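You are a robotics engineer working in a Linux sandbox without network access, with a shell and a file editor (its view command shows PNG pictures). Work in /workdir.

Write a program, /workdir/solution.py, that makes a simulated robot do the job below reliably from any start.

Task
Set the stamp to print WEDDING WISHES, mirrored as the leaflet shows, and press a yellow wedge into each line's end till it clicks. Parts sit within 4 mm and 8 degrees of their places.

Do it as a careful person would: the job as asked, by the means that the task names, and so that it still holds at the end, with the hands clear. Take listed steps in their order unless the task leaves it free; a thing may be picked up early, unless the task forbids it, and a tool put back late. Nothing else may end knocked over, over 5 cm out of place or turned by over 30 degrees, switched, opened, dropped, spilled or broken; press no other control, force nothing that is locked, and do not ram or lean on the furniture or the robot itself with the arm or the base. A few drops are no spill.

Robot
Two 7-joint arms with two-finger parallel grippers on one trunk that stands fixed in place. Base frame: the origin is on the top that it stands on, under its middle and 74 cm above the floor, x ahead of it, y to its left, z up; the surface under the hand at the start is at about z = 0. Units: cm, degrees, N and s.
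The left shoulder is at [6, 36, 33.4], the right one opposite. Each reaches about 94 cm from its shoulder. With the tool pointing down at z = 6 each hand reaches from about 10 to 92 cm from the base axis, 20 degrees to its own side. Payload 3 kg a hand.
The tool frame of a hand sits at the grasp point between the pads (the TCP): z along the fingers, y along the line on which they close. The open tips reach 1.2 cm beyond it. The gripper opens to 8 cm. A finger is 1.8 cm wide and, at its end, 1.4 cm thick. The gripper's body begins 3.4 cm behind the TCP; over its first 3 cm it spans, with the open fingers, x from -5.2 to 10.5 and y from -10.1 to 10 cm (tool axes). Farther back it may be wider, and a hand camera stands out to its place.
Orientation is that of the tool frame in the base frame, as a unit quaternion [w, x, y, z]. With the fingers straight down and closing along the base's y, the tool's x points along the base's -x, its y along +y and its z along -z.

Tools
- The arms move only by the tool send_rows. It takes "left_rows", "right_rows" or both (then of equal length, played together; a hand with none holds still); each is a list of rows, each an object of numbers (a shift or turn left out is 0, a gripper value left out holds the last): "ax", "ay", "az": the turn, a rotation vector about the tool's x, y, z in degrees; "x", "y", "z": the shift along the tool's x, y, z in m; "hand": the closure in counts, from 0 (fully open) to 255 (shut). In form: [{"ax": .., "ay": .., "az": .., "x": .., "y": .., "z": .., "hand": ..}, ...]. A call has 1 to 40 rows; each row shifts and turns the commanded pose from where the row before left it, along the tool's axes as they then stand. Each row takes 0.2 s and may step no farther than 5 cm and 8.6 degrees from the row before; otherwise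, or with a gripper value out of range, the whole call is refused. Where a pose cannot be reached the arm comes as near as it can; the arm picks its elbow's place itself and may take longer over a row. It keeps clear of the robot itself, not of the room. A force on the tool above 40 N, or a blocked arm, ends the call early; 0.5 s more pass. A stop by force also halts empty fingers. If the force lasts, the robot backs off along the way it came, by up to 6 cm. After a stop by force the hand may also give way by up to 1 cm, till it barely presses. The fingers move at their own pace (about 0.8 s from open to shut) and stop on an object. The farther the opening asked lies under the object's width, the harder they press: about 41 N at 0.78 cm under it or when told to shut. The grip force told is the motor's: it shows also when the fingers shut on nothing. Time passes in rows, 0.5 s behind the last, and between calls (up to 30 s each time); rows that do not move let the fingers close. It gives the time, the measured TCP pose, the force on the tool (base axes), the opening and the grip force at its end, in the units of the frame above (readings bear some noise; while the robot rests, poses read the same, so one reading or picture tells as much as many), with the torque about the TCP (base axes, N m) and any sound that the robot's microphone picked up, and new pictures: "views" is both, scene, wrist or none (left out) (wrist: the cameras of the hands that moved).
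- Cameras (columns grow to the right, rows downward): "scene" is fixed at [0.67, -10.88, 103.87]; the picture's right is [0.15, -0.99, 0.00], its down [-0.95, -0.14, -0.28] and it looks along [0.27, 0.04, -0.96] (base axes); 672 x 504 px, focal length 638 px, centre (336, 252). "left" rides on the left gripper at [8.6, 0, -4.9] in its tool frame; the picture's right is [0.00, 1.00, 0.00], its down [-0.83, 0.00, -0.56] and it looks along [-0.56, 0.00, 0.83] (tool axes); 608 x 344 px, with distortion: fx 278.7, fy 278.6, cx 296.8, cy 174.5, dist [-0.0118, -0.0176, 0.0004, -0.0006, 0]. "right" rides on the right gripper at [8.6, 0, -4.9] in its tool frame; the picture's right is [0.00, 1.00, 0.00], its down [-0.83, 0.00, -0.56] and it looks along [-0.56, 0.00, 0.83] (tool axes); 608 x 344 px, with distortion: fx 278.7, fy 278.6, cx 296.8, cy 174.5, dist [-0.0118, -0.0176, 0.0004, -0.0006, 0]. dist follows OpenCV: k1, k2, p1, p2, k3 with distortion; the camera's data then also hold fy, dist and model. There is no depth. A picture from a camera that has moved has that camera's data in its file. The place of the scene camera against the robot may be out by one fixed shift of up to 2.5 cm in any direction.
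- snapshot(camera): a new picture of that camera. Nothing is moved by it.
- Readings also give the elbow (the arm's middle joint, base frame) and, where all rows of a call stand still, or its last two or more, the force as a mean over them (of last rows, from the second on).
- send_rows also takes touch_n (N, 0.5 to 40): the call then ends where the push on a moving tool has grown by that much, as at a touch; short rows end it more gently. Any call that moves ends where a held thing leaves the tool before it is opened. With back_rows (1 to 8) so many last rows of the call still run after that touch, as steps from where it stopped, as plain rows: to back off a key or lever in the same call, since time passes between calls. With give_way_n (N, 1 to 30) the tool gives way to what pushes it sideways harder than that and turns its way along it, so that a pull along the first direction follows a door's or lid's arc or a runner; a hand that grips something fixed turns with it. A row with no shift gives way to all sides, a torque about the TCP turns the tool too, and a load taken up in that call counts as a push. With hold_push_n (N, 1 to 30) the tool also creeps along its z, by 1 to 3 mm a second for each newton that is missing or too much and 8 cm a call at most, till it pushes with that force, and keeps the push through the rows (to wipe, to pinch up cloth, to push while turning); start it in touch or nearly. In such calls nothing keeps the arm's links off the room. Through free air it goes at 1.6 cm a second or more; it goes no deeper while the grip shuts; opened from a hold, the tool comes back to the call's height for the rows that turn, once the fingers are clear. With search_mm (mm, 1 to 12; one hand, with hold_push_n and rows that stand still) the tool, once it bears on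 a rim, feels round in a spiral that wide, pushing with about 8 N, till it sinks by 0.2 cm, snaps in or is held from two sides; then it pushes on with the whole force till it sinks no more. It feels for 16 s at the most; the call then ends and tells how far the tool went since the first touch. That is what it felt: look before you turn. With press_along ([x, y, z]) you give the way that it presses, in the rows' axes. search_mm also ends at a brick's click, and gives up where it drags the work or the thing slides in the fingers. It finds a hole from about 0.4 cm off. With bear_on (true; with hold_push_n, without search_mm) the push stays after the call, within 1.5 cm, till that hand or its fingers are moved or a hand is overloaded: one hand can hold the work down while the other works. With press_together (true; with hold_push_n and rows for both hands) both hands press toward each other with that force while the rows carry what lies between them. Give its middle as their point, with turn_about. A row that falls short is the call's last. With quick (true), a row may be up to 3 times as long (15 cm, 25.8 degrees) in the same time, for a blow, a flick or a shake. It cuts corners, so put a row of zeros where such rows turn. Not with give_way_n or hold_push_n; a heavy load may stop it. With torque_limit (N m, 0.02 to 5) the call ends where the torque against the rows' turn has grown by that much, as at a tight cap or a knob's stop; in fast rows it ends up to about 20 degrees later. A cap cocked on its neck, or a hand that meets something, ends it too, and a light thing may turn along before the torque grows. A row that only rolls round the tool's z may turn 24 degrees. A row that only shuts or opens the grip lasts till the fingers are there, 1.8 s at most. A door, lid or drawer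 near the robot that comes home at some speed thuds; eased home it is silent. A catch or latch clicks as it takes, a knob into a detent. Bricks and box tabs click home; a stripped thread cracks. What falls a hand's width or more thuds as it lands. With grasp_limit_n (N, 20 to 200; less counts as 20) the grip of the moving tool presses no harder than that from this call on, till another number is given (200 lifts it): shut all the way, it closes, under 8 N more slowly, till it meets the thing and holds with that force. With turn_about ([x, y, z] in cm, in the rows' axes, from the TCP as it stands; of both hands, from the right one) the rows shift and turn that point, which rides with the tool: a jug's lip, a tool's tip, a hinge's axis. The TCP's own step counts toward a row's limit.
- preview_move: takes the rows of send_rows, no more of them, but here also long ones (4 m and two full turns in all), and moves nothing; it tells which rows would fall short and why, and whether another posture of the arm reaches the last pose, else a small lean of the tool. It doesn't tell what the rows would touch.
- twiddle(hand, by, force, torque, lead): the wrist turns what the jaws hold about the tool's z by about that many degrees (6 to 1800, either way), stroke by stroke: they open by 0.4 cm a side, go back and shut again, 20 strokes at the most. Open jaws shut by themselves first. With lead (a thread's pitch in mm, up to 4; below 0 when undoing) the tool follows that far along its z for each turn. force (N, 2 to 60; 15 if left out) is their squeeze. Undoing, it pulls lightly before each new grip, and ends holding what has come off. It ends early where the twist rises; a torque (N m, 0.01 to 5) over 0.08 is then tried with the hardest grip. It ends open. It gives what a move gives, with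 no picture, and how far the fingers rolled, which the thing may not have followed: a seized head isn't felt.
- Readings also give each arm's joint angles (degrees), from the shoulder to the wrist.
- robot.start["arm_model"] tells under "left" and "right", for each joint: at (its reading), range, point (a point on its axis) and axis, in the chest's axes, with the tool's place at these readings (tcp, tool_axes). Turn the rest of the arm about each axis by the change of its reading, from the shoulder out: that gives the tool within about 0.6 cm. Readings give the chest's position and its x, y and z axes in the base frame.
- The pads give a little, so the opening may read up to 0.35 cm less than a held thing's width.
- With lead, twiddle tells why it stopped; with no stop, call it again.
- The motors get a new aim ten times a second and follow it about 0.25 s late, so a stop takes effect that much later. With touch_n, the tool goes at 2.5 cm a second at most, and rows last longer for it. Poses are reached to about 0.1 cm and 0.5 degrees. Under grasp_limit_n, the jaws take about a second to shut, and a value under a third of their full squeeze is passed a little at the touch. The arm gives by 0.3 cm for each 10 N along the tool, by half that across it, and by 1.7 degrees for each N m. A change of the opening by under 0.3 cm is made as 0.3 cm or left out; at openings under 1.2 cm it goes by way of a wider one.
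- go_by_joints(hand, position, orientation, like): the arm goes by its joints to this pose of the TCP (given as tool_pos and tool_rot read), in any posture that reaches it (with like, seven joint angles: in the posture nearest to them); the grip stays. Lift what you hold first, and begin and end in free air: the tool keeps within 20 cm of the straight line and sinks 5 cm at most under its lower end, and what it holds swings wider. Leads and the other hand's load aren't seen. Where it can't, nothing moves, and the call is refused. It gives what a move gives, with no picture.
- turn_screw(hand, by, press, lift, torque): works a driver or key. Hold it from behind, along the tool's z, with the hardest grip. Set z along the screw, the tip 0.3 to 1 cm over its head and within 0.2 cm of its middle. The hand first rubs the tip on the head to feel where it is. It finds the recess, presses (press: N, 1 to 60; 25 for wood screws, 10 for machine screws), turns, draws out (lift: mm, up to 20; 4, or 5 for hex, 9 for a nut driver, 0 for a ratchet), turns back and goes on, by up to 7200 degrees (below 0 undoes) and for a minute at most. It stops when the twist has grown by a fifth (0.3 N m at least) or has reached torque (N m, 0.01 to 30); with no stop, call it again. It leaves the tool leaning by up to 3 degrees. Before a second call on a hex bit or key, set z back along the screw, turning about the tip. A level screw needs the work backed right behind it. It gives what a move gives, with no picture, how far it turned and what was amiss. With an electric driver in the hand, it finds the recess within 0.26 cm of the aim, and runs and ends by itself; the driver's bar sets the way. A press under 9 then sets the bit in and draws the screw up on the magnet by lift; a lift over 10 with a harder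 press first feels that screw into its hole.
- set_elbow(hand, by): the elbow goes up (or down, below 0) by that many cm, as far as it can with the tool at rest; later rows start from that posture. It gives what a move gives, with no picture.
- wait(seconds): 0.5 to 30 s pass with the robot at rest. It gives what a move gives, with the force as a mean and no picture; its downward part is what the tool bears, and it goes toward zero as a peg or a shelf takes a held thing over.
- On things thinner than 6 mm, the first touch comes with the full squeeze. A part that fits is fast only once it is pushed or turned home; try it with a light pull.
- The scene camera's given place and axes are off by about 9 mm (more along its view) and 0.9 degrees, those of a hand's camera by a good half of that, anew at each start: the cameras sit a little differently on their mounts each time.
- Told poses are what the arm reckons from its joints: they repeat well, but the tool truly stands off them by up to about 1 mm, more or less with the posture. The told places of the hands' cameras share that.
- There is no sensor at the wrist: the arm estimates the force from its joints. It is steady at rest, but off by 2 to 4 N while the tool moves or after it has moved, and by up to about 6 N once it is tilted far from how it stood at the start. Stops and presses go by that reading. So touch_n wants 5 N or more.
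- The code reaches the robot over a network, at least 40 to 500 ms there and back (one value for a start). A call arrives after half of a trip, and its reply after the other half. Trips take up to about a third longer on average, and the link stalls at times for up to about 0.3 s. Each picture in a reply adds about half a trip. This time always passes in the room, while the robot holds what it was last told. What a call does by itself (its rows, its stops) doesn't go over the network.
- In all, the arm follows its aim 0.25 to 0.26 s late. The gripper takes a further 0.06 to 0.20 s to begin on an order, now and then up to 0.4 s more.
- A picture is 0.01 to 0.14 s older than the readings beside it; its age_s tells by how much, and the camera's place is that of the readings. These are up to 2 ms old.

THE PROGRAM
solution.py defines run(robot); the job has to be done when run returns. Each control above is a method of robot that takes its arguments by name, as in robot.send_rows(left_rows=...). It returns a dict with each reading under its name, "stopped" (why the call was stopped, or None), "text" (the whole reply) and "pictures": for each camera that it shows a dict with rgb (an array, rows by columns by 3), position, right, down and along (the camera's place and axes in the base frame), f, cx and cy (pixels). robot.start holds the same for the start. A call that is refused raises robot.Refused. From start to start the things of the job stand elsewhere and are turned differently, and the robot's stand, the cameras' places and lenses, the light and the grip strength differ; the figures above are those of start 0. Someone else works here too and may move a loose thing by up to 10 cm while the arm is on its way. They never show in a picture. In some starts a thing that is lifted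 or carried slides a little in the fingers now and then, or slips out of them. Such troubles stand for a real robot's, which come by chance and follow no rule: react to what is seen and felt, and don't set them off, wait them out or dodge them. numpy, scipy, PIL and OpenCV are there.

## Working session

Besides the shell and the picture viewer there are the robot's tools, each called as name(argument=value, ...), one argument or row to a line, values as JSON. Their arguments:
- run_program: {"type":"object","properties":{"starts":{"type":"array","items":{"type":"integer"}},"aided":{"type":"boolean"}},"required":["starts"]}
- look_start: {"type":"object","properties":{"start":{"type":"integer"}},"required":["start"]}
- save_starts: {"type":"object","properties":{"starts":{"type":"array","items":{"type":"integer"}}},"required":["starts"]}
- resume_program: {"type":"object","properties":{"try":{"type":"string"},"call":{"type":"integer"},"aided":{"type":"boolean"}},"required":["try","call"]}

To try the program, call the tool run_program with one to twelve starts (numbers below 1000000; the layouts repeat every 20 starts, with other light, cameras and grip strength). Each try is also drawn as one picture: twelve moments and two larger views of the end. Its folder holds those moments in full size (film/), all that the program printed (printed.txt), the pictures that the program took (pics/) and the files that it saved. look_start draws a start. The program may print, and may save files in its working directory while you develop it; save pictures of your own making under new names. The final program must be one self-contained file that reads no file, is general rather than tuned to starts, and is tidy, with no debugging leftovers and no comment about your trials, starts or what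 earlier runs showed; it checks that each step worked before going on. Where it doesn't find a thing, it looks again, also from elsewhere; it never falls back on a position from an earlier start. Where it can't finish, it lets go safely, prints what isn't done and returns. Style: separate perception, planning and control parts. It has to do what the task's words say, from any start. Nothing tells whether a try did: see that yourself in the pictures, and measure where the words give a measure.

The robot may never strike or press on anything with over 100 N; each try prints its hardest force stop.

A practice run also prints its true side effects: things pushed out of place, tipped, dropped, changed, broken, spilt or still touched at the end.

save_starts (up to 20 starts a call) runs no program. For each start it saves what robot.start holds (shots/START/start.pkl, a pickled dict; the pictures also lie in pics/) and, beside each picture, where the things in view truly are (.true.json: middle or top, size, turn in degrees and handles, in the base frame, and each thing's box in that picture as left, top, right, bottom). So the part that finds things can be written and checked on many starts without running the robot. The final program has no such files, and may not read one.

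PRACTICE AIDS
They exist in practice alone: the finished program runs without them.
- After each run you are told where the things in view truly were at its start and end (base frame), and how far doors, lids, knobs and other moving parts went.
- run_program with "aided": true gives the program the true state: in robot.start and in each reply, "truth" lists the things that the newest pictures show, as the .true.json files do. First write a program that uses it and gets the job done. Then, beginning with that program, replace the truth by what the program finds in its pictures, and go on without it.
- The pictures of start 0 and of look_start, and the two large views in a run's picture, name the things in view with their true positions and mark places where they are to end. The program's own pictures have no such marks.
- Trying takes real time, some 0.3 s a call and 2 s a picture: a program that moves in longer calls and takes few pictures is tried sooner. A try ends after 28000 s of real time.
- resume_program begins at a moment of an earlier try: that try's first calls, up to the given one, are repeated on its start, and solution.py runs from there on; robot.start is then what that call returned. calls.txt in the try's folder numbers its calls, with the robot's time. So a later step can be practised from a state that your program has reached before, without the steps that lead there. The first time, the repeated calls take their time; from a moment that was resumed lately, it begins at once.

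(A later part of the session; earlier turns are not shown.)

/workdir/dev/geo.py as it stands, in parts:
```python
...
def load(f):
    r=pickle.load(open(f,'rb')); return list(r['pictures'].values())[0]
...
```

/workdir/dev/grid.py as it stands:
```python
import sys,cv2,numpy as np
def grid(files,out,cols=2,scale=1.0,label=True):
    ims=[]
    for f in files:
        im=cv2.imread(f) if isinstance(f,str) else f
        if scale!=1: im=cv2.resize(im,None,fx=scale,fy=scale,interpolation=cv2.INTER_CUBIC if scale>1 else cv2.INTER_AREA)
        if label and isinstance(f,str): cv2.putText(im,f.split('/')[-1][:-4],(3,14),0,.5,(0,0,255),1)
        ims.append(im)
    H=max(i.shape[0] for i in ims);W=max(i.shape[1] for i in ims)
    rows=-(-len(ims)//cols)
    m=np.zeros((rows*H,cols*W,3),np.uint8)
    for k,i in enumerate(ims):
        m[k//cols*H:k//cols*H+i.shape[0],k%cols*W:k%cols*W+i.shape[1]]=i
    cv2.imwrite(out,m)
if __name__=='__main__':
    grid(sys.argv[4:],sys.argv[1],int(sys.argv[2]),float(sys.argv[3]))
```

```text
truly, at the end (base frame, cm): type holder middle [37.9, -8.4, 1.4], turned 44.0 degrees; letter w block middle [28.6, -36.0, 1.5], turned -92.0 degrees; letter e block middle [31.4, 40.1, 1.1], turned -127.0 degrees; letter d block middle [34.8, -43.7, 1.5], turned -96.0 degrees; letter d block middle [37.3, 41.0, 1.1], turned -115.0 degrees; letter i block middle [30.2, 16.0, 1.5], turned -54.0 degrees; letter n block middle [36.2, -29.8, 1.5], turned -92.0 degrees; letter g block middle [42.5, 23.0, 1.5], turned -97.0 degrees; letter w block middle [40.6, -44.6, 1.5], turned -5.0 degrees; letter i block middle [35.8, 25.5, 1.5], turned 107.0 degrees; letter s block middle [27.9, -43.0, 1.5], turned -87.0 degrees; letter h block middle [35.5, -36.7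, 1.5], turned -99.0 degrees; letter e block middle [24.5, 32.1, 1.5], turned -108.0 degrees; letter s block middle [27.3, 20.4, 1.5], turned -128.0 degrees; locking wedge middle [42.5, 16.0, 1.3], turned -90.0 degrees; locking wedge middle [29.3, -29.1, 1.3], turned -96.0 degrees
left -> [40. 45. 36.  0.  0.] err [ 14.74 -32.33  -5.84] [0. 0. 0.] stopped in row 3 (left hand): the arm was blocked; the commanded pose is now the measured one t 1.2 F [0.2, 1.2, -0.4] j [39.0, 0.6, -13.4, 122.6, 0.1, 56.9, 25.5] open 8.01 []
right -> [ 40. -45.  36.   0.   0.] err [ 9.82  0.33 -4.76] [ 0.   0.2 -0.1] stopped in row 3 (right hand): the arm was blocked (hand on something outside); the commanded pose is now the measured one t 2.5 F [0.7, -0.3, 1.3] j [-11.6, -15.9, 0.4, 139.1, 0.1, 57.0, -11.4] open 8.01 []
right -> [ 45.39 -43.    21.17   0.    34.  ] err [ 4.23 -1.71  9.82] [  0.1 -32.7   0. ] stopped in row 2 (right hand): the arm was blocked; the commanded pose is now the measured one t 3.5 F [1.6, 0.2, 1.1] j [-11.7, -15.5, 0.5, 138.8, -0.2, 57.9, -11.2] open 8.01 []
Traceback (most recent call last):
  File "solution.py", line 52, in run
    a.look([x,y*sg,0],0,0,30,'survey')
    ~~~~~~^^^^^^^^^^^^^^^^^^^^^^^^^^^^
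  File "solution.py", line 40, in look
    return s.move([*(cam-R@np.array([8.6,0,-4.9])),yaw,34-elev],pic=pic)
           ~~~~~~^^^^^^^^^^^^^^^^^^^^^^^^^^^^^^^^^^^^^^^^^^^^^^^^^^^^^^^
  File "solution.py", line 30, in move
    s.r=s.robot.send_rows(**{s.h+'_rows':rows[:40]},**kk);rows=rows[40:]
        ~~~~~~~~~~~~~~~~~^^^^^^^^^^^^^^^^^^^^^^^^^^^^^^^^
Refused: row 1 steps farther than a row can; nothing moved

start 43: the program ran to its end; ended at 73 s after 30 calls; force stops 0; side effects: none; picture: runs/009_start43/film.png
truly, at the start (base frame, cm): type holder middle [34.2, 6.2, 1.4], turned 94.0 degrees; letter w block middle [27.7, -24.5, 1.5], turned -84.0 degrees; letter e block middle [24.5, 33.2, 1.5], turned -165.0 degrees; letter d block middle [34.9, -31.3, 1.5], turned -88.0 degrees; letter d block middle [30.8, 27.2, 1.5], turned 62.0 degrees; letter i block middle [36.6, 35.5, 1.5], turned -1.0 degrees; letter n block middle [34.5, -17.3, 1.5], turned -84.0 degrees; letter g block middle [43.0, 33.5, 1.5], turned -97.0 degrees; letter w block middle [40.9, -29.4, 1.5], turned 49.0 degrees; letter i block middle [34.0, 41.9, 1.5], turned -45.0 degrees; letter s block middle [27.9, -31.5, 1.5], turned -79.0 degrees; letter h block middle [34.7, -24.3, 1.5], turned -91.0 degrees; letter e block middle [21.8, 27.0, 1.1], turned 18.0 degrees; letter s block middle [28.3, 52.6, 1.1], turned 160.0 degrees; locking wedge middle [43.0, 26.5, 1.3], turned -90.0 degrees; locking wedge middle [27.5, -17.5, 1.3], turned -88.0 degrees
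truly, at the end (base frame, cm): type holder middle [34.2, 6.2, 1.4], turned 94.0 degrees; letter w block middle [27.7, -24.5, 1.5], turned -84.0 degrees; letter e block middle [24.5, 33.2, 1.5], turned -165.0 degrees; letter d block middle [34.9, -31.3, 1.5], turned -88.0 degrees; letter d block middle [30.8, 27.2, 1.5], turned 62.0 degrees; letter i block middle [36.6, 35.5, 1.5], turned -1.0 degrees; letter n block middle [34.5, -17.3, 1.5], turned -84.0 degrees; letter g block middle [43.0, 33.5, 1.5], turned -97.0 degrees; letter w block middle [40.9, -29.4, 1.5], turned 49.0 degrees; letter i block middle [34.0, 41.9, 1.5], turned -45.0 degrees; letter s block middle [27.9, -31.5, 1.5], turned -79.0 degrees; letter h block middle [34.7, -24.3, 1.5], turned -91.0 degrees; letter e block middle [21.8, 27.0, 1.1], turned 18.0 degrees; letter s block middle [28.3, 52.6, 1.1], turned 160.0 degrees; locking wedge middle [43.0, 26.5, 1.3], turned -90.0 degrees; locking wedge middle [27.5, -17.5, 1.3], turned -88.0 degrees
.07 -0.06  0.2 ] [-0.1  0.2  0.1] None t 38.5 F [0.3, -0.3, 0.1] j [-13.4, -36.8, -1.4, 148.8, -0.8, 68.2, -14.1] open 7.99 []
left -> [45.39 43.   21.17  0.   34.  ] err [-0.02  0.04  0.02] [-0.1 -0.  -0. ] None t 40.3 F [2.7, 2.7, 0.0] j [-2.2, 4.8, -5.8, 129.6, -4.2, 79.4, -6.1] open 7.99 []
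left -> [31.39 43.   21.17  0.   34.  ] err [-0.04 -0.02 -0.05] [-0.1 -0.2 -0. ] None t 42.0 F [2.4, 2.6, 1.1] j [-4.1, -17.8, -7.1, 155.3, -8.2, 76.0, -5.7] open 7.99 []
left -> [31.39 20.   21.17  0.   34.  ] err [-0.02  0.04 -0.01] [-0.3 -0.  -0.1] None t 44.1 F [2.7, 3.3, 0.8] j [14.0, -13.0, 10.4, 150.7, 15.5, 74.6, 15.0] open 7.99 []
left -> [44.39 20.   21.17  0.   34.  ] err [-0.01  0.07  0.02] [-0.2 -0.  -0.1] None t 45.8 F [1.7, 3.0, 1.1] j [10.6, 6.4, 7.6, 127.6, 9.3, 78.8, 13.9] open 7.99 []
left -> [ 37.22   3.01  17.86 -46.58  34.  ] err [-0.03 -0.04  0.02] [-0.1  0.1  0.1] None t 48.1 F [2.1, 2.0, 0.3] j [26.3, 17.5, 21.3, 118.8, -5.3, 79.1, 4.4] open 7.99 []
left -> [33.03  5.69 13.69 23.42  4.  ] err [0.   0.03 0.03] [-0.1  0.1 -0. ] None t 51.1 F [1.4, 1.0, -0.8] j [26.2, -1.2, 21.7, 154.2, 9.0, 28.7, 63.5] open 7.99 []
left -> [ 34.34   6.05  10.25 -46.58   0.  ] err [-0.04  0.04  0.  ] [0.2 0.1 0.1] None t 54.0 F [-0.6, 2.0, 1.6] j [23.2, 6.0, 22.1, 153.9, -6.1, 20.7, 4.3] open 7.99 []
left -> [  34.77    7.34   13.69 -116.58    4.  ] err [-0.03  0.04 -0.06] [ 0.1 -0.   0.2] None t 56.9 F [0.9, 1.7, -0.6] j [19.9, -1.1, 25.6, 154.3, -6.9, 28.3, -65.1] open 7.99 []
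left -> [  34.51    6.16   13.76 -186.58    9.  ] err [-0.08  0.02  0.01] [ 0.  -0.2  0.1] None t 59.8 F [0.1, 2.2, 0.9] j [21.7, -1.9, 24.2, 157.9, -16.2, 17.7, -125.5] open 7.99 []
left -> [36. 10. 25.  0. 20.] err [-0.01 -0.06  0.03] [-0.1  0.  -0.1] None t 65.5 F [1.8, 3.3, -1.4] j [10.0, -11.4, 25.7, 140.8, 17.4, 67.4, 25.4] open 7.99 []
left -> [34.23 27.2   8.43  0.   24.  ] err [-0.12  0.05  0.05] [ 0.   0.  -0.1] None t 67.5 F [0.6, 0.5, 0.7] j [-0.2, 2.2, 14.9, 159.2, 8.1, 42.3, 7.8] open 7.99 []
left -> [40.03 35.5   8.43  0.   24.  ] err [-0.03  0.13  0.07] [0. 0. 0.] None t 69.0 F [-0.5, 3.0, 0.4] j [-6.9, 7.9, 7.1, 150.4, -1.1, 45.8, 1.3] open 7.99 []
left -> [46.43 33.5   8.43  0.   24.  ] err [-0.03 -0.06 -0.02] [0. 0. 0.] None t 70.3 F [1.1, 3.2, -0.6] j [-5.1, 15.7, 7.9, 138.1, -1.2, 50.4, 4.0] open 7.99 []
left -> [40. 45. 36.  0.  0.] err [-0.04  0.02  0.08] [ 0.1  0.1 -0.2] None t 72.7 F [1.4, 2.6, -1.0] j [-13.5, -36.7, -1.2, 148.9, -0.7, 68.0, -14.0] open 7.99 []
```

```bash
ls /workdir/runs
```

```text
002_start1
003_start1
004_start4
005_start4
006_start4
007_start4
008_start4
009_start13
009_start15
009_start17
009_start19
009_start22
009_start26
009_start28
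009_start34
009_start38
009_start43
009_start5
009_start7
```

```bash
cd /workdir && ls -la . dev runs && cat dev/lib1.py && cat solution.py && cat dev/geo.py
```

```text
.:
total 36
drwxr-xr-x  8 agent agent 4096 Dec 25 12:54 .
drwxr-xr-x 22 root  root  4096 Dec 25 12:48 ..
drwxr-xr-x  2 agent agent 4096 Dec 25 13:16 dev
drwxr-xr-x  2 agent agent 4096 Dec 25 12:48 pics
drwxr-xr-x 21 agent agent 4096 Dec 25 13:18 runs
drwxr-xr-x 22 agent agent 4096 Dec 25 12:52 shots
-rw-r--r--  1 agent agent 3141 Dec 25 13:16 solution.py
drwxr-xr-x  3 agent agent 4096 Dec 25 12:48 start0
drwxr-xr-x  2 agent agent 4096 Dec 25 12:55 tmp

dev:
total 48
drwxr-xr-x 2 agent agent 4096 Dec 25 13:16 .
drwxr-xr-x 8 agent agent 4096 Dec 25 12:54 ..
-rw-r--r-- 1 agent agent 3890 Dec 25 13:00 ba.py
-rw-r--r-- 1 agent agent  826 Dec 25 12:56 geo.py
-rw-r--r-- 1 agent agent  768 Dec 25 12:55 grid.py
-rw-r--r-- 1 agent agent 1820 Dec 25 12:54 lib0.py
-rw-r--r-- 1 agent agent 2208 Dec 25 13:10 lib1.py
-rw-r--r-- 1 agent agent  377 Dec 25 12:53 mont.py
-rw-r--r-- 1 agent agent  634 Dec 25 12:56 t1.py
-rw-r--r-- 1 agent agent  584 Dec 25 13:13 t2.py
-rw-r--r-- 1 agent agent  485 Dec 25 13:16 t3.py
-rw-r--r-- 1 agent agent  909 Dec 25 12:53 truth.py

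runs:
total 84
drwxr-xr-x 21 agent agent 4096 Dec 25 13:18 .
drwxr-xr-x  8 agent agent 4096 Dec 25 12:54 ..
drwxr-xr-x  3 agent agent 4096 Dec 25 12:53 002_start1
drwxr-xr-x  4 agent agent 4096 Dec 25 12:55 003_start1
drwxr-xr-x  4 agent agent 4096 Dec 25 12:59 004_start4
drwxr-xr-x  4 agent agent 4096 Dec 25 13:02 005_start4
drwxr-xr-x  4 agent agent 4096 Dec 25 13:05 006_start4
drwxr-xr-x  4 agent agent 4096 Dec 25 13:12 007_start4
drwxr-xr-x  4 agent agent 4096 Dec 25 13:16 008_start4
drwxr-xr-x  4 agent agent 4096 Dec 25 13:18 009_start13
drwxr-xr-x  4 agent agent 4096 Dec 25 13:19 009_start15
drwxr-xr-x  4 agent agent 4096 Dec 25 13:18 009_start17
drwxr-xr-x  4 agent agent 4096 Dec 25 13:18 009_start19
drwxr-xr-x  4 agent agent 4096 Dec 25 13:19 009_start22
drwxr-xr-x  4 agent agent 4096 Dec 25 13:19 009_start26
drwxr-xr-x  4 agent agent 4096 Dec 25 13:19 009_start28
drwxr-xr-x  4 agent agent 4096 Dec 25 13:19 009_start34
drwxr-xr-x  4 agent agent 4096 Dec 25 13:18 009_start38
drwxr-xr-x  4 agent agent 4096 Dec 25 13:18 009_start43
drwxr-xr-x  4 agent agent 4096 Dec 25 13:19 009_start5
drwxr-xr-x  4 agent agent 4096 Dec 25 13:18 009_start7
import numpy as np, pickle, json
from scipy.spatial.transform import Rotation as Rot
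def pose(r,h):
    q=r[h+'_tool_rot']
    return np.array(r[h+'_tool_pos'],float), Rot.from_quat([q[1],q[2],q[3],q[0]]).as_matrix()
def down(yaw=0,pitch=0):
    return Rot.from_euler('z',yaw,degrees=True).as_matrix()@np.diag([-1.,1,-1])@Rot.from_euler('y',pitch,degrees=True).as_matrix()
class Arm:
    log=[]
    def __init__(s,robot,h):
        s.robot=robot;s.h=h;s.r=robot.start;s.p,s.R=pose(s.r,h);s.q=np.r_[s.p,0,0]
    def rows(s,qs,step=4.0):
        rows=[];p,R,q0=s.p,s.R,s.q
        for q in qs:
            q=np.array(q,float);d=q-q0
            n=int(max(1,np.ceil(np.linalg.norm(d[:3])/step),np.ceil(np.linalg.norm(d[3:])/7.5)))
            for i in range(1,n+1):
                qi=q0+d*i/n;R2=down(*qi[3:])
                t=R.T@(qi[:3]-p)/100;rv=Rot.from_matrix(R.T@R2).as_rotvec(degrees=True)
                rows.append(dict(zip('x y z ax ay az'.split(),map(float,[*t,*rv]))));p,R=qi[:3],R2
            q0=q
        return rows,p,R,q0
    def move(s,*qs,step=4.0,pic=None,hand=None,**k):
        rows,p,R,q=s.rows(qs,step)
        if hand is not None: rows[0]['hand']=hand
        if pic: rows.append({'x':0.0})
        while rows:
            kk=dict(k)
            if pic and len(rows)<=40: kk['views']='wrist'
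            s.r=s.robot.send_rows(**{s.h+'_rows':rows[:40]},**kk);rows=rows[40:]
        p1,R1=pose(s.r,s.h)
        print(s.h,'->',np.round(q,2),'err',(p1-p).round(2),Rot.from_matrix(R.T@R1).as_rotvec(degrees=True).round(1),s.r['stopped'],'t',s.r['time'],'F',s.r[s.h+'_wrist_force'],'j',s.r[s.h+'_joint angles'],'open',s.r[s.h+'_opening'],[ (a,b) for a,b in s.r.items() if 'sound' in a or 'hear' in a])
        s.p,s.R,s.q=p,R,q
        if s.r['stopped']: s.p,s.R=p1,R1;s.q=np.r_[p1,q[3:]]
        if pic: Arm.log.append((pic,s.h,s.r))
        return s.r
    def look(s,target,yaw,elev,dist,pic,off=0):
        R=down(yaw,34-elev)
        cam=np.array(target,float)-R@np.array([-0.56,0,0.83])*dist+R[:,1]*off
        return s.move([*(cam-R@np.array([8.6,0,-4.9])),yaw,34-elev],pic=pic)
def save(robot):
    pickle.dump(dict(log=Arm.log,truth=robot.start.get('truth')),open('log.pkl','wb'))
import numpy as np, pickle, json
from scipy.spatial.transform import Rotation as Rot
def pose(r,h):
    q=r[h+'_tool_rot']
    return np.array(r[h+'_tool_pos'],float), Rot.from_quat([q[1],q[2],q[3],q[0]]).as_matrix()
def down(yaw=0,pitch=0):
    return Rot.from_euler('z',yaw,degrees=True).as_matrix()@np.diag([-1.,1,-1])@Rot.from_euler('y',pitch,degrees=True).as_matrix()
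class Arm:
    log=[]
    def __init__(s,robot,h):
        s.robot=robot;s.h=h;s.r=robot.start;s.p,s.R=pose(s.r,h);s.q=np.r_[s.p,0,0]
    def rows(s,qs,step=4.0):
        rows=[];p,R,q0=s.p,s.R,s.q
        for q in qs:
            q=np.array(q,float);d=q-q0
            n=int(max(1,np.ceil(np.linalg.norm(d[:3])/step),np.ceil(np.linalg.norm(d[3:])/7.5)))
            for i in range(1,n+1):
                qi=q0+d*i/n;R2=down(*qi[3:])
                t=R.T@(qi[:3]-p)/100;rv=Rot.from_matrix(R.T@R2).as_rotvec(degrees=True)
                rows.append(dict(zip('x y z ax ay az'.split(),map(float,[*t,*rv]))));p,R=qi[:3],R2
            q0=q
        return rows,p,R,q0
    def move(s,*qs,step=4.0,pic=None,hand=None,**k):
        rows,p,R,q=s.rows(qs,step)
        if hand is not None: rows[0]['hand']=hand
        if pic: rows.append({'x':0.0})
        while rows:
            kk=dict(k)
            if pic and len(rows)<=40: kk['views']='wrist'
            s.r=s.robot.send_rows(**{s.h+'_rows':rows[:40]},**kk);rows=rows[40:]
        p1,R1=pose(s.r,s.h)
        print(s.h,'->',np.round(q,2),'err',(p1-p).round(2),Rot.from_matrix(R.T@R1).as_rotvec(degrees=True).round(1),s.r['stopped'],'t',s.r['time'],'F',s.r[s.h+'_wrist_force'],'j',s.r[s.h+'_joint angles'],'open',s.r[s.h+'_opening'],[ (a,b) for a,b in s.r.items() if 'sound' in a or 'hear' in a])
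        s.p,s.R,s.q=p,R,q
        if s.r['stopped']: s.p,s.R=p1,R1;s.q=np.r_[p1,q[3:]]
        if pic: Arm.log.append((pic,s.h,s.r))
        return s.r
    def look(s,target,yaw,elev,dist,pic,off=0):
        R=down(yaw,34-elev)
        cam=np.array(target,float)-R@np.array([-0.56,0,0.83])*dist+R[:,1]*off
        return s.move([*(cam-R@np.array([8.6,0,-4.9])),yaw,34-elev],pic=pic)
def save(robot):
    pickle.dump(dict(log=Arm.log,truth=robot.start.get('truth')),open('log.pkl','wb'))
def run(robot):
    L,Rr=Arm(robot,'left'),Arm(robot,'right')
    T=robot.start['truth']
    H=[t for t in T if t['name']=='type holder'][0]
    c=np.array(H['centre']);c[2]=2.7
    for a,sg in((L,1),(Rr,-1)):
        a.move([*a.p[:2],36,0,0],[40,45*sg,36,0,0])
    for a,sg in((Rr,-1),(L,1)):
        for x,y in((41,43),(27,43),(27,20),(40,20)):
            a.look([x,y*sg,0],0,0,30,'survey')
        az=np.degrees(np.arctan2(c[1]-36*sg,c[0]-6))
        for yaw,el,d in((0,0,24),(70,30,19),(0,34,15),(-70,30,19),(-140,25,19)):
            a.look(c,az+yaw*sg,el,d,'calib')
        a.move([36,10*sg,25,0,20])
        n=0
        for t in T:
            if t['centre'][1]*sg>0 and t['name']!='type holder' and np.hypot(t['centre'][0]-6,t['centre'][1]-36*sg)>22 and t['centre'][0]<43.5 and n<3:
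                a.look([*t['centre'][:2],2.6],0,10,14,'close');n+=1
        a.move([*a.q[:2],20,*a.q[3:]],[40,45*sg,36,0,0])
    save(robot)
import numpy as np, cv2, pickle
from scipy.spatial.transform import Rotation as Rot
def load(f):
    r=pickle.load(open(f,'rb')); return list(r['pictures'].values())[0]
def proj(p,X):
    R=np.array([p['right'],p['down'],p['along']],float)
    c=(X-np.array(p['position']))@R.T
    x=c[...,0]/c[...,2];y=c[...,1]/c[...,2]
    k=p.get('dist',np.zeros(5));r2=x*x+y*y
    g=1+k[0]*r2+k[1]*r2*r2+k[4]*r2**3
    xd=x*g+2*k[2]*x*y+k[3]*(r2+2*x*x);yd=y*g+k[2]*(r2+2*y*y)+2*k[3]*x*y
    return np.stack([p['f']*xd+p['cx'],p.get('fy',p['f'])*yd+p['cy']],-1)
def rect(p,o,u,v,w,h,s):
    a,b=np.meshgrid((np.arange(int(w*s))+.5)/s-w/2,(np.arange(int(h*s))+.5)/s-h/2)
    X=np.array(o)+a[...,None]*np.array(u)+b[...,None]*np.array(v)
    uv=proj(p,X).astype(np.float32)
    return cv2.remap(p['rgb'],uv[...,0],uv[...,1],cv2.INTER_CUBIC)
```

```bash
cd /workdir && for s in 13 19 38; do echo == $s; ls runs/009_start$s; cat runs/009_start$s/printed.txt | cut -c1-400 | head -60; cat runs/009_start$s/calls.txt | cut -c1-250 | head -40; done
```

```text
== 13
calls.txt
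film
film.png
pics
printed.txt
solution.py
left -> [40. 45. 36.  0.  0.] err [-0.04  0.01 -0.02] [0.1 0.  0. ] None t 3.2 F [-1.1, -0.4, -3.6] j [11.6, -40.0, -23.0, 148.6, -15.4, 69.8, -0.9] open 8.0 []
right -> [ 40. -45.  36.   0.   0.] err [-0.04 -0.03  0.04] [-0.2  0.  -0.1] None t 4.9 F [-1.8, -1.7, -1.2] j [-6.9, -37.1, -7.1, 149.0, -4.4, 67.9, -11.0] open 8.0 []
right -> [ 45.39 -43.    21.17   0.    34.  ] err [-4.58 -1.7  12.34] [ -0.2 -28.3  -0.1] stopped in row 3 (right hand): the arm was blocked; the commanded pose is now the measured one t 6.0 F [-1.4, -3.1, -1.3] j [-6.5, -30.5, -6.3, 147.0, -4.5, 69.2, -9.9] open 8.0 []
Traceback (most recent call last):
  File "solution.py", line 52, in run
    a.look([x,y*sg,0],0,0,30,'survey')
    ~~~~~~^^^^^^^^^^^^^^^^^^^^^^^^^^^^
  File "solution.py", line 40, in look
    return s.move([*(cam-R@np.array([8.6,0,-4.9])),yaw,34-elev],pic=pic)
           ~~~~~~^^^^^^^^^^^^^^^^^^^^^^^^^^^^^^^^^^^^^^^^^^^^^^^^^^^^^^^
  File "solution.py", line 30, in move
    s.r=s.robot.send_rows(**{s.h+'_rows':rows[:40]},**kk);rows=rows[40:]
        ~~~~~~~~~~~~~~~~~^^^^^^^^^^^^^^^^^^^^^^^^^^^^^^^^
Refused: row 1 steps farther than a row can; nothing moved
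1 3.2 s send_rows
2 4.9 s send_rows
3 6.0 s send_rows
== 19
calls.txt
film
film.png
pics
printed.txt
solution.py
left -> [40. 45. 36.  0.  0.] err [ 19.71 -19.03  -4.86] [ 0.   0.2 -0.1] stopped in row 3 (left hand): the force on the tool passed its limit at 40 N (the readings are from after the stop); the commanded pose is now the measured one t 1.0 F [1.7, -1.3, 1.4] j [7.1, 1.0, 3.5, 120.4, -0.1, 58.7, 10.7] open 7.99 []
right -> [ 40. -45.  36.   0.   0.] err [ 0.06  0.   -0.04] [-0.1  0.   0. ] None t 3.6 F [0.0, 0.2, -0.1] j [40.1, -53.5, -44.4, 146.5, -34.7, 79.6, 17.0] open 7.99 []
right -> [ 45.39 -43.    21.17   0.    34.  ] err [-0.02 -0.02 -0.02] [0.  0.1 0. ] None t 5.6 F [-1.0, -1.2, 0.4] j [97.6, -20.4, -103.1, 128.6, -20.0, 83.3, 8.8] open 7.99 []
right -> [ 31.39 -43.    21.17   0.    34.  ] err [ 0.02 -0.05 -0.02] [ 0. -0.  0.] None t 7.4 F [-0.9, 1.5, 2.2] j [49.9, -35.0, -61.9, 153.3, -28.8, 84.8, 15.7] open 7.99 []
right -> [ 31.39 -20.    21.17   0.    34.  ] err [ 0.01  0.01 -0.03] [ 0.1  0.1 -0.1] None t 9.5 F [-0.4, -0.1, 0.8] j [77.8, -21.5, -54.3, 151.1, -1.1, 72.3, 30.8] open 7.99 []
right -> [ 44.39 -20.    21.17   0.    34.  ] err [ 0.03 -0.05  0.  ] [ 0.   0.1 -0.1] None t 11.2 F [0.6, 1.3, 1.5] j [79.6, 14.3, -63.4, 126.9, 20.1, 81.9, 3.8] open 7.99 []
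right -> [31.2   7.39 17.86 59.85 34.  ] err [-0.05  0.03 -0.03] [-0.   0.2  0.2] None t 13.7 F [-0.6, 0.5, 0.9] j [95.1, 29.6, -39.3, 107.2, 14.9, 84.8, -11.8] open 7.99 []
right -> [ 27.74   3.82  13.69 -10.15   4.  ] err [-0.02 -0.01 -0.01] [-0.1  0.   0.2] None t 16.9 F [-0.1, 1.2, 1.3] j [113.8, 8.9, -51.3, 144.9, 20.6, 32.3, 55.3] open 7.99 []
right -> [29.1   3.77 10.25 59.85  0.  ] err [-0.02 -0.08 -0.01] [-0.2 -0.1 -0.1] None t 19.8 F [1.1, 0.3, -0.2] j [100.8, 14.5, -37.7, 144.6, 21.5, 25.2, -15.5] open 7.99 []
right -> [ 29.82   2.62  13.69 129.85   4.  ] err [-0.03  0.03 -0.03] [0.1 0.1 0.2] None t 22.7 F [-0.6, 1.1, 0.5] j [91.8, 6.4, -32.0, 145.5, -1.0, 30.5, -69.0] open 7.99 []
right -> [ 29.3    3.71  13.76 199.85   9.  ] err [-0.04  0.03  0.  ] [-0.  -0.2 -0. ] None t 25.6 F [-0.2, -0.1, 0.7] j [90.0, 5.2, -29.7, 149.4, -9.8, 19.6, -130.2] open 7.99 []
right -> [ 36. -10.  25.   0.  20.] err [-0.03 -0.03  0.03] [-0.3  0.   0.4] None t 31.8 F [0.9, 0.8, 1.2] j [77.1, -13.8, -40.5, 141.6, 4.1, 64.8, 36.8] open 7.99 []
right -> [ 31.53 -24.6    8.43   0.    24.  ] err [-0.1  -0.05  0.07] [ 0.1  0.  -0.1] None t 33.8 F [1.0, 0.2, 2.3] j [70.4, -0.1, -49.6, 162.4, 12.5, 41.0, 9.7] open 7.99 []
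right -> [ 37.63 -32.3    8.43   0.    24.  ] err [-0.05 -0.02  0.09] [ 0.1  0.  -0.1] None t 35.3 F [0.3, 1.0, 0.6] j [65.2, 9.8, -56.7, 154.1, 15.4, 45.7, -6.2] open 7.99 []
right -> [ 39.23 -18.4    8.43   0.    24.  ] err [-0.08 -0.03 -0.05] [ 0.2  0.  -0.1] None t 37.3 F [1.0, 0.5, 1.1] j [71.3, 16.5, -44.5, 144.2, 28.3, 50.3, 2.4] open 7.99 []
right -> [ 40. -45.  36.   0.   0.] err [-0.07 -0.05  0.03] [-0.1  0.   0.2] None t 40.2 F [-0.1, 1.9, 0.7] j [39.4, -53.3, -43.9, 146.7, -34.4, 79.5, 16.8] open 7.99 []
left -> [45.39 43.   21.17  0.   34.  ] err [ 14.28 -16.97   9.96] [  0.  -34.1   0. ] stopped in row 2 (left hand): the arm was blocked; the commanded pose is now the measured one t 41.1 F [2.7, -2.2, 0.4] j [7.0, 0.8, 3.5, 120.7, -0.1, 58.4, 10.6] open 7.99 []
Traceback (most recent call last):
  File "solution.py", line 52, in run
    a.look([x,y*sg,0],0,0,30,'survey')
    ~~~~~~^^^^^^^^^^^^^^^^^^^^^^^^^^^^
  File "solution.py", line 40, in look
    return s.move([*(cam-R@np.array([8.6,0,-4.9])),yaw,34-elev],pic=pic)
           ~~~~~~^^^^^^^^^^^^^^^^^^^^^^^^^^^^^^^^^^^^^^^^^^^^^^^^^^^^^^^
  File "solution.py", line 30, in move
    s.r=s.robot.send_rows(**{s.h+'_rows':rows[:40]},**kk);rows=rows[40:]
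        ~~~~~~~~~~~~~~~~~^^^^^^^^^^^^^^^^^^^^^^^^^^^^^^^^
Refused: row 1 steps farther than a row can; nothing moved
1 1.0 s send_rows
2 3.6 s send_rows
3 5.6 s send_rows
4 7.4 s send_rows
5 9.5 s send_rows
6 11.2 s send_rows
7 13.7 s send_rows
8 16.9 s send_rows
9 19.8 s send_rows
10 22.7 s send_rows
11 25.6 s send_rows
12 31.8 s send_rows
13 33.8 s send_rows
14 35.3 s send_rows
15 37.3 s send_rows
16 40.2 s send_rows
17 41.1 s send_rows
== 38
calls.txt
film
film.png
pics
printed.txt
solution.py
left -> [40. 45. 36.  0.  0.] err [ 14.74 -32.33  -5.84] [0. 0. 0.] stopped in row 3 (left hand): the arm was blocked; the commanded pose is now the measured one t 1.2 F [0.2, 1.2, -0.4] j [39.0, 0.6, -13.4, 122.6, 0.1, 56.9, 25.5] open 8.01 []
right -> [ 40. -45.  36.   0.   0.] err [ 9.82  0.33 -4.76] [ 0.   0.2 -0.1] stopped in row 3 (right hand): the arm was blocked (hand on something outside); the commanded pose is now the measured one t 2.5 F [0.7, -0.3, 1.3] j [-11.6, -15.9, 0.4, 139.1, 0.1, 57.0, -11.4] open 8.01 []
right -> [ 45.39 -43.    21.17   0.    34.  ] err [ 4.23 -1.71  9.82] [  0.1 -32.7   0. ] stopped in row 2 (right hand): the arm was blocked; the commanded pose is now the measured one t 3.5 F [1.6, 0.2, 1.1] j [-11.7, -15.5, 0.5, 138.8, -0.2, 57.9, -11.2] open 8.01 []
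Traceback (most recent call last):
  File "solution.py", line 52, in run
    a.look([x,y*sg,0],0,0,30,'survey')
    ~~~~~~^^^^^^^^^^^^^^^^^^^^^^^^^^^^
  File "solution.py", line 40, in look
    return s.move([*(cam-R@np.array([8.6,0,-4.9])),yaw,34-elev],pic=pic)
           ~~~~~~^^^^^^^^^^^^^^^^^^^^^^^^^^^^^^^^^^^^^^^^^^^^^^^^^^^^^^^
  File "solution.py", line 30, in move
    s.r=s.robot.send_rows(**{s.h+'_rows':rows[:40]},**kk);rows=rows[40:]
        ~~~~~~~~~~~~~~~~~^^^^^^^^^^^^^^^^^^^^^^^^^^^^^^^^
Refused: row 1 steps farther than a row can; nothing moved
1 1.2 s send_rows
2 2.5 s send_rows
3 3.5 s send_rows
```

View /workdir/runs/009_start38/film.png

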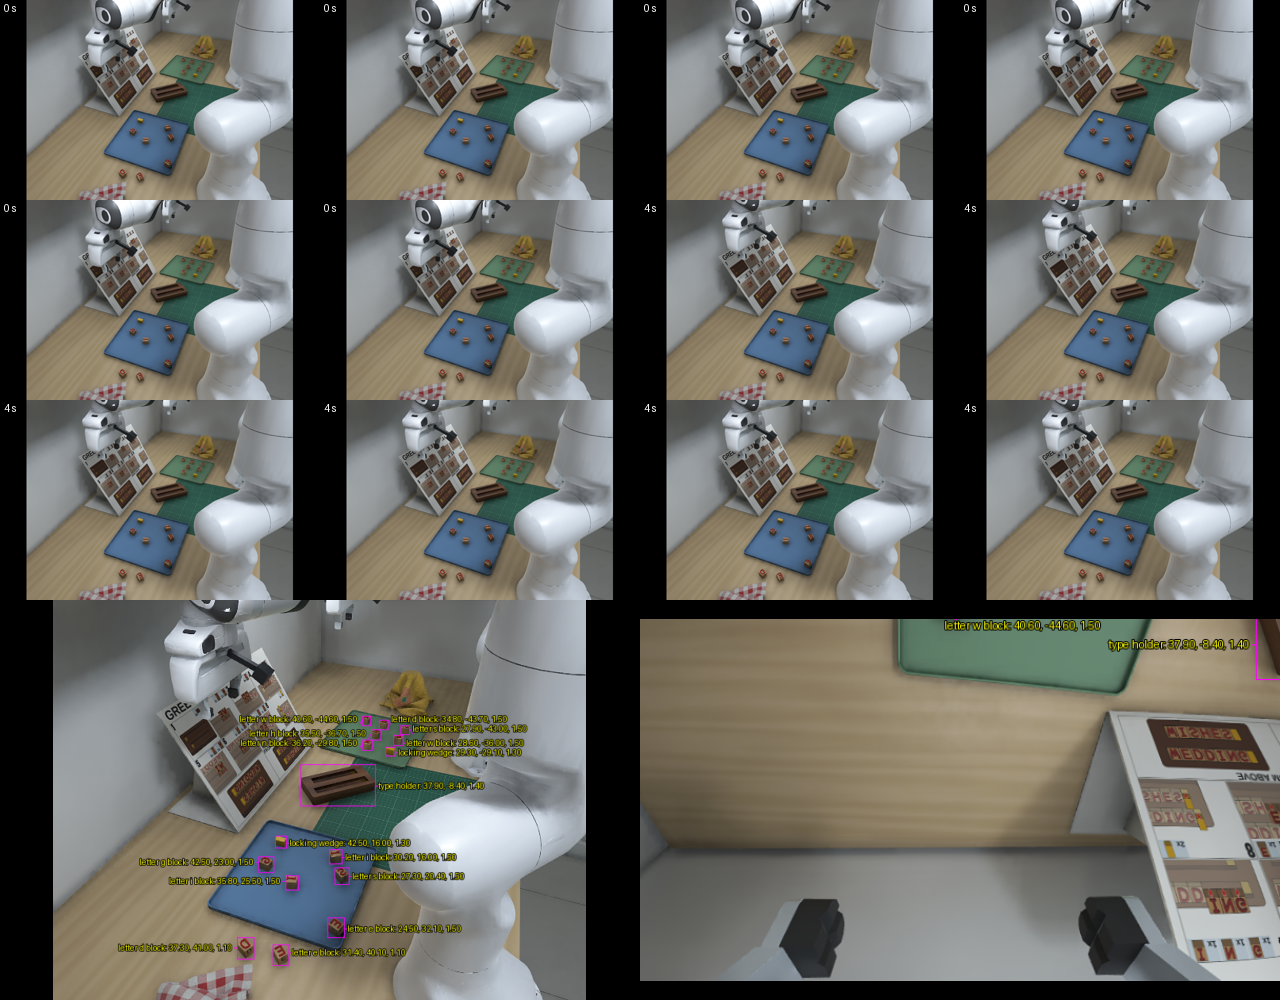

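View /workdir/runs/009_start13/film.png

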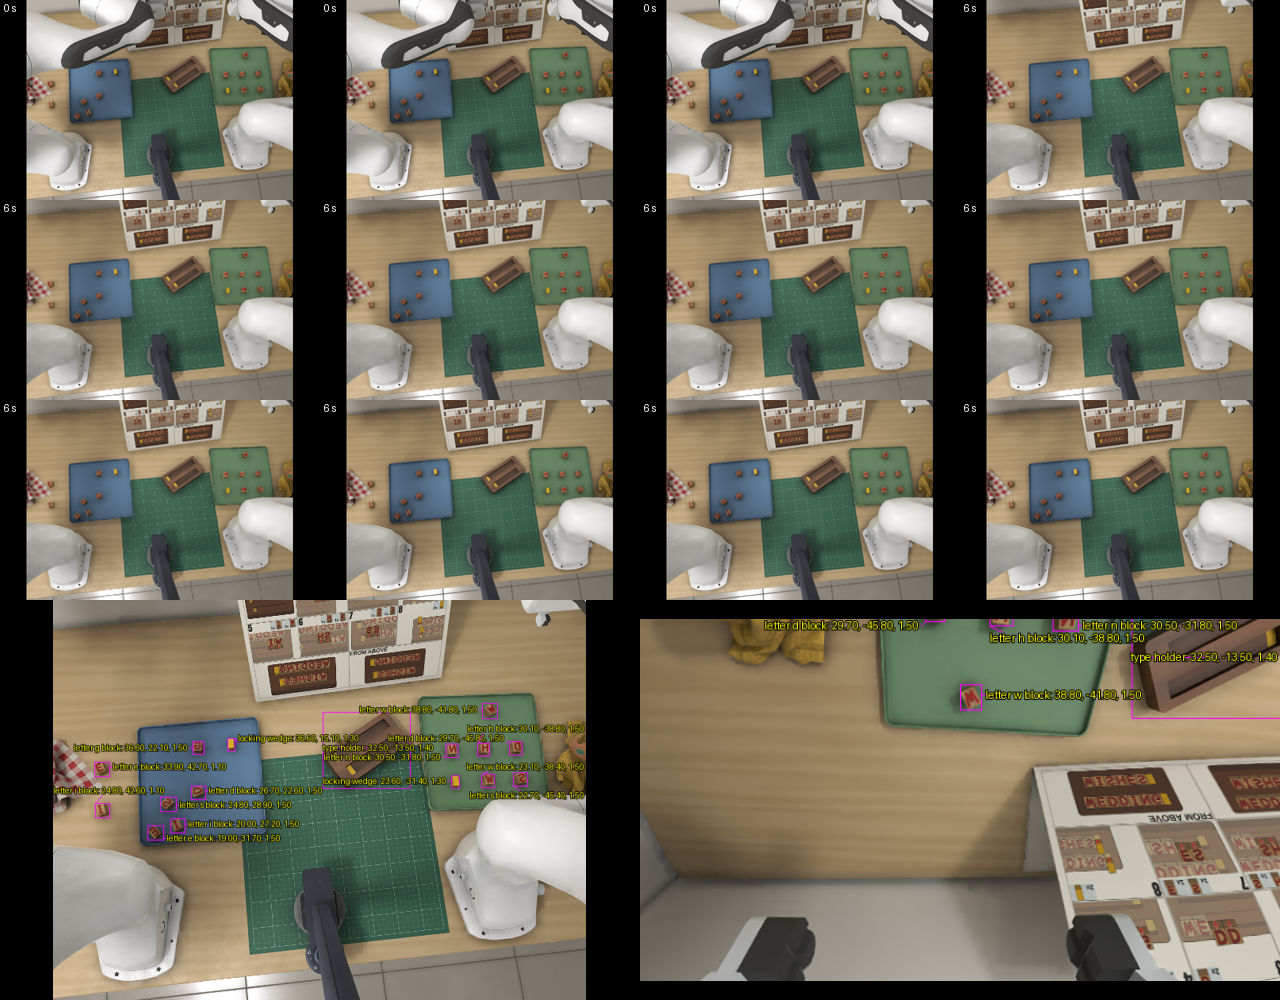

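```bash
cd /workdir && cat > dev/t4.py <<'E'
import pickle,numpy as np
for s in range(20):
    r=pickle.load(open(f'shots/{s}/start.pkl','rb'))
    p=r['pictures']['scene']
    print(s,r['left_tool_pos'],r['right_tool_pos'],'elb',r['left_elbow'],r['right_elbow'],'cam',np.round(p['position']),np.round(p['along'],2))
E
python3 dev/t4.py; python3 dev/grid.py tmp/g.png 5 0.4 $(for s in $(seq 0 19); do ls shots/$s/pics/*scene.png; done)
```

```text
0 [48.51, -2.46, 31.08] [37.75, -48.99, 33.34] elb [14.4, 28.61, 64.1] [-5.59, -31.3, 63.48] cam [  1. -11. 104.] [ 0.27  0.04 -0.96]
1 [65.21, 11.29, 27.12] [52.05, -32.1, 27.21] elb [23.19, 30.11, 60.49] [8.5, -35.29, 66.0] cam [ -1. -10. 105.] [ 0.37  0.06 -0.93]
2 [54.46, 16.9, 26.97] [45.69, -16.3, 34.22] elb [13.51, 33.01, 65.0] [7.7, -43.49, 65.08] cam [ -9. -31.  89.] [ 0.39  0.4  -0.83]
3 [56.5, 32.45, 27.75] [60.05, -24.07, 27.53] elb [12.41, 35.59, 65.39] [16.5, -33.92, 64.29] cam [  4.  -7. 103.] [ 0.3   0.11 -0.95]
4 [41.01, 1.6, 34.07] [45.84, -35.03, 30.0] elb [7.39, 33.69, 65.9] [0.79, -36.0, 65.61] cam [ -2. -11. 103.] [ 0.29  0.08 -0.95]
5 [44.71, 18.85, 35.33] [44.99, -18.18, 32.11] elb [3.0, 40.2, 65.62] [7.2, -44.71, 64.91] cam [ 9. 73. 78.] [ 0.25 -0.63 -0.74]
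6 [47.18, 30.12, 35.31] [47.21, -11.22, 34.96] elb [0.59, 35.39, 65.61] [9.69, -39.11, 65.7] cam [  5.   2. 103.] [ 0.26  0.05 -0.97]
7 [46.64, 13.33, 34.45] [46.5, -25.36, 35.2] elb [8.0, 39.3, 65.81] [0.68, -35.4, 65.6] cam [ -3.  15. 102.] [ 0.4  -0.14 -0.91]
8 [62.65, -3.2, 26.86] [44.92, -45.04, 34.06] elb [24.6, 24.01, 57.39] [-0.51, -34.51, 65.37] cam [  8. -19. 102.] [ 0.23  0.16 -0.96]
9 [55.68, -5.86, 29.11] [40.43, -44.25, 35.17] elb [20.4, 24.71, 60.39] [-5.59, -33.41, 63.8] cam [ -6. -66.  84.] [ 0.41  0.47 -0.78]
10 [47.03, 12.08, 32.49] [45.57, -32.61, 34.03] elb [6.99, 34.5, 66.0] [-0.9, -35.79, 65.29] cam [ -6.   7. 104.] [ 0.38 -0.1  -0.92]
11 [41.02, 0.12, 33.4] [41.9, -48.96, 35.15] elb [8.31, 32.8, 65.8] [-2.27, -32.89, 64.81] cam [ -2. -15.  99.] [ 0.32  0.1  -0.94]
12 [61.93, 2.96, 27.99] [45.57, -39.97, 28.98] elb [22.39, 27.2, 60.17] [1.09, -35.4, 65.72] cam [  7. -66.  77.] [ 0.32  0.56 -0.76]
13 [40.72, 4.97, 32.29] [41.55, -35.63, 29.19] elb [5.82, 34.69, 66.01] [-3.69, -35.51, 64.6] cam [ -2.   2. 107.] [ 0.24 -0.03 -0.97]
14 [55.48, 28.87, 28.18] [52.66, -21.45, 24.66] elb [11.49, 34.99, 65.6] [11.89, -33.69, 65.38] cam [-3. -6. 96.] [ 0.41  0.06 -0.91]
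15 [58.38, 5.68, 26.03] [47.56, -31.79, 34.25] elb [19.71, 28.62, 62.11] [1.09, -35.4, 65.68] cam [ -0.  -4. 101.] [ 0.27 -0.03 -0.96]
16 [59.05, 3.61, 25.52] [37.69, -30.59, 32.33] elb [20.89, 27.72, 61.2] [-8.9, -36.4, 62.51] cam [  6.   8. 104.] [ 0.25 -0.14 -0.96]
17 [66.08, -0.75, 29.61] [38.96, -36.95, 30.15] elb [25.9, 24.7, 56.69] [-6.99, -35.4, 63.43] cam [ -5. -67.  73.] [ 0.4   0.57 -0.72]
18 [56.09, 9.2, 27.68] [45.62, -32.39, 33.2] elb [16.6, 30.69, 63.81] [-0.59, -35.79, 65.39] cam [ -4. -68.  71.] [ 0.45  0.6  -0.66]
19 [59.8, 25.99, 28.79] [45.53, -16.82, 34.38] elb [15.5, 34.31, 64.6] [7.49, -44.01, 65.01] cam [  9. -69.  62.] [ 0.3   0.75 -0.59]
```

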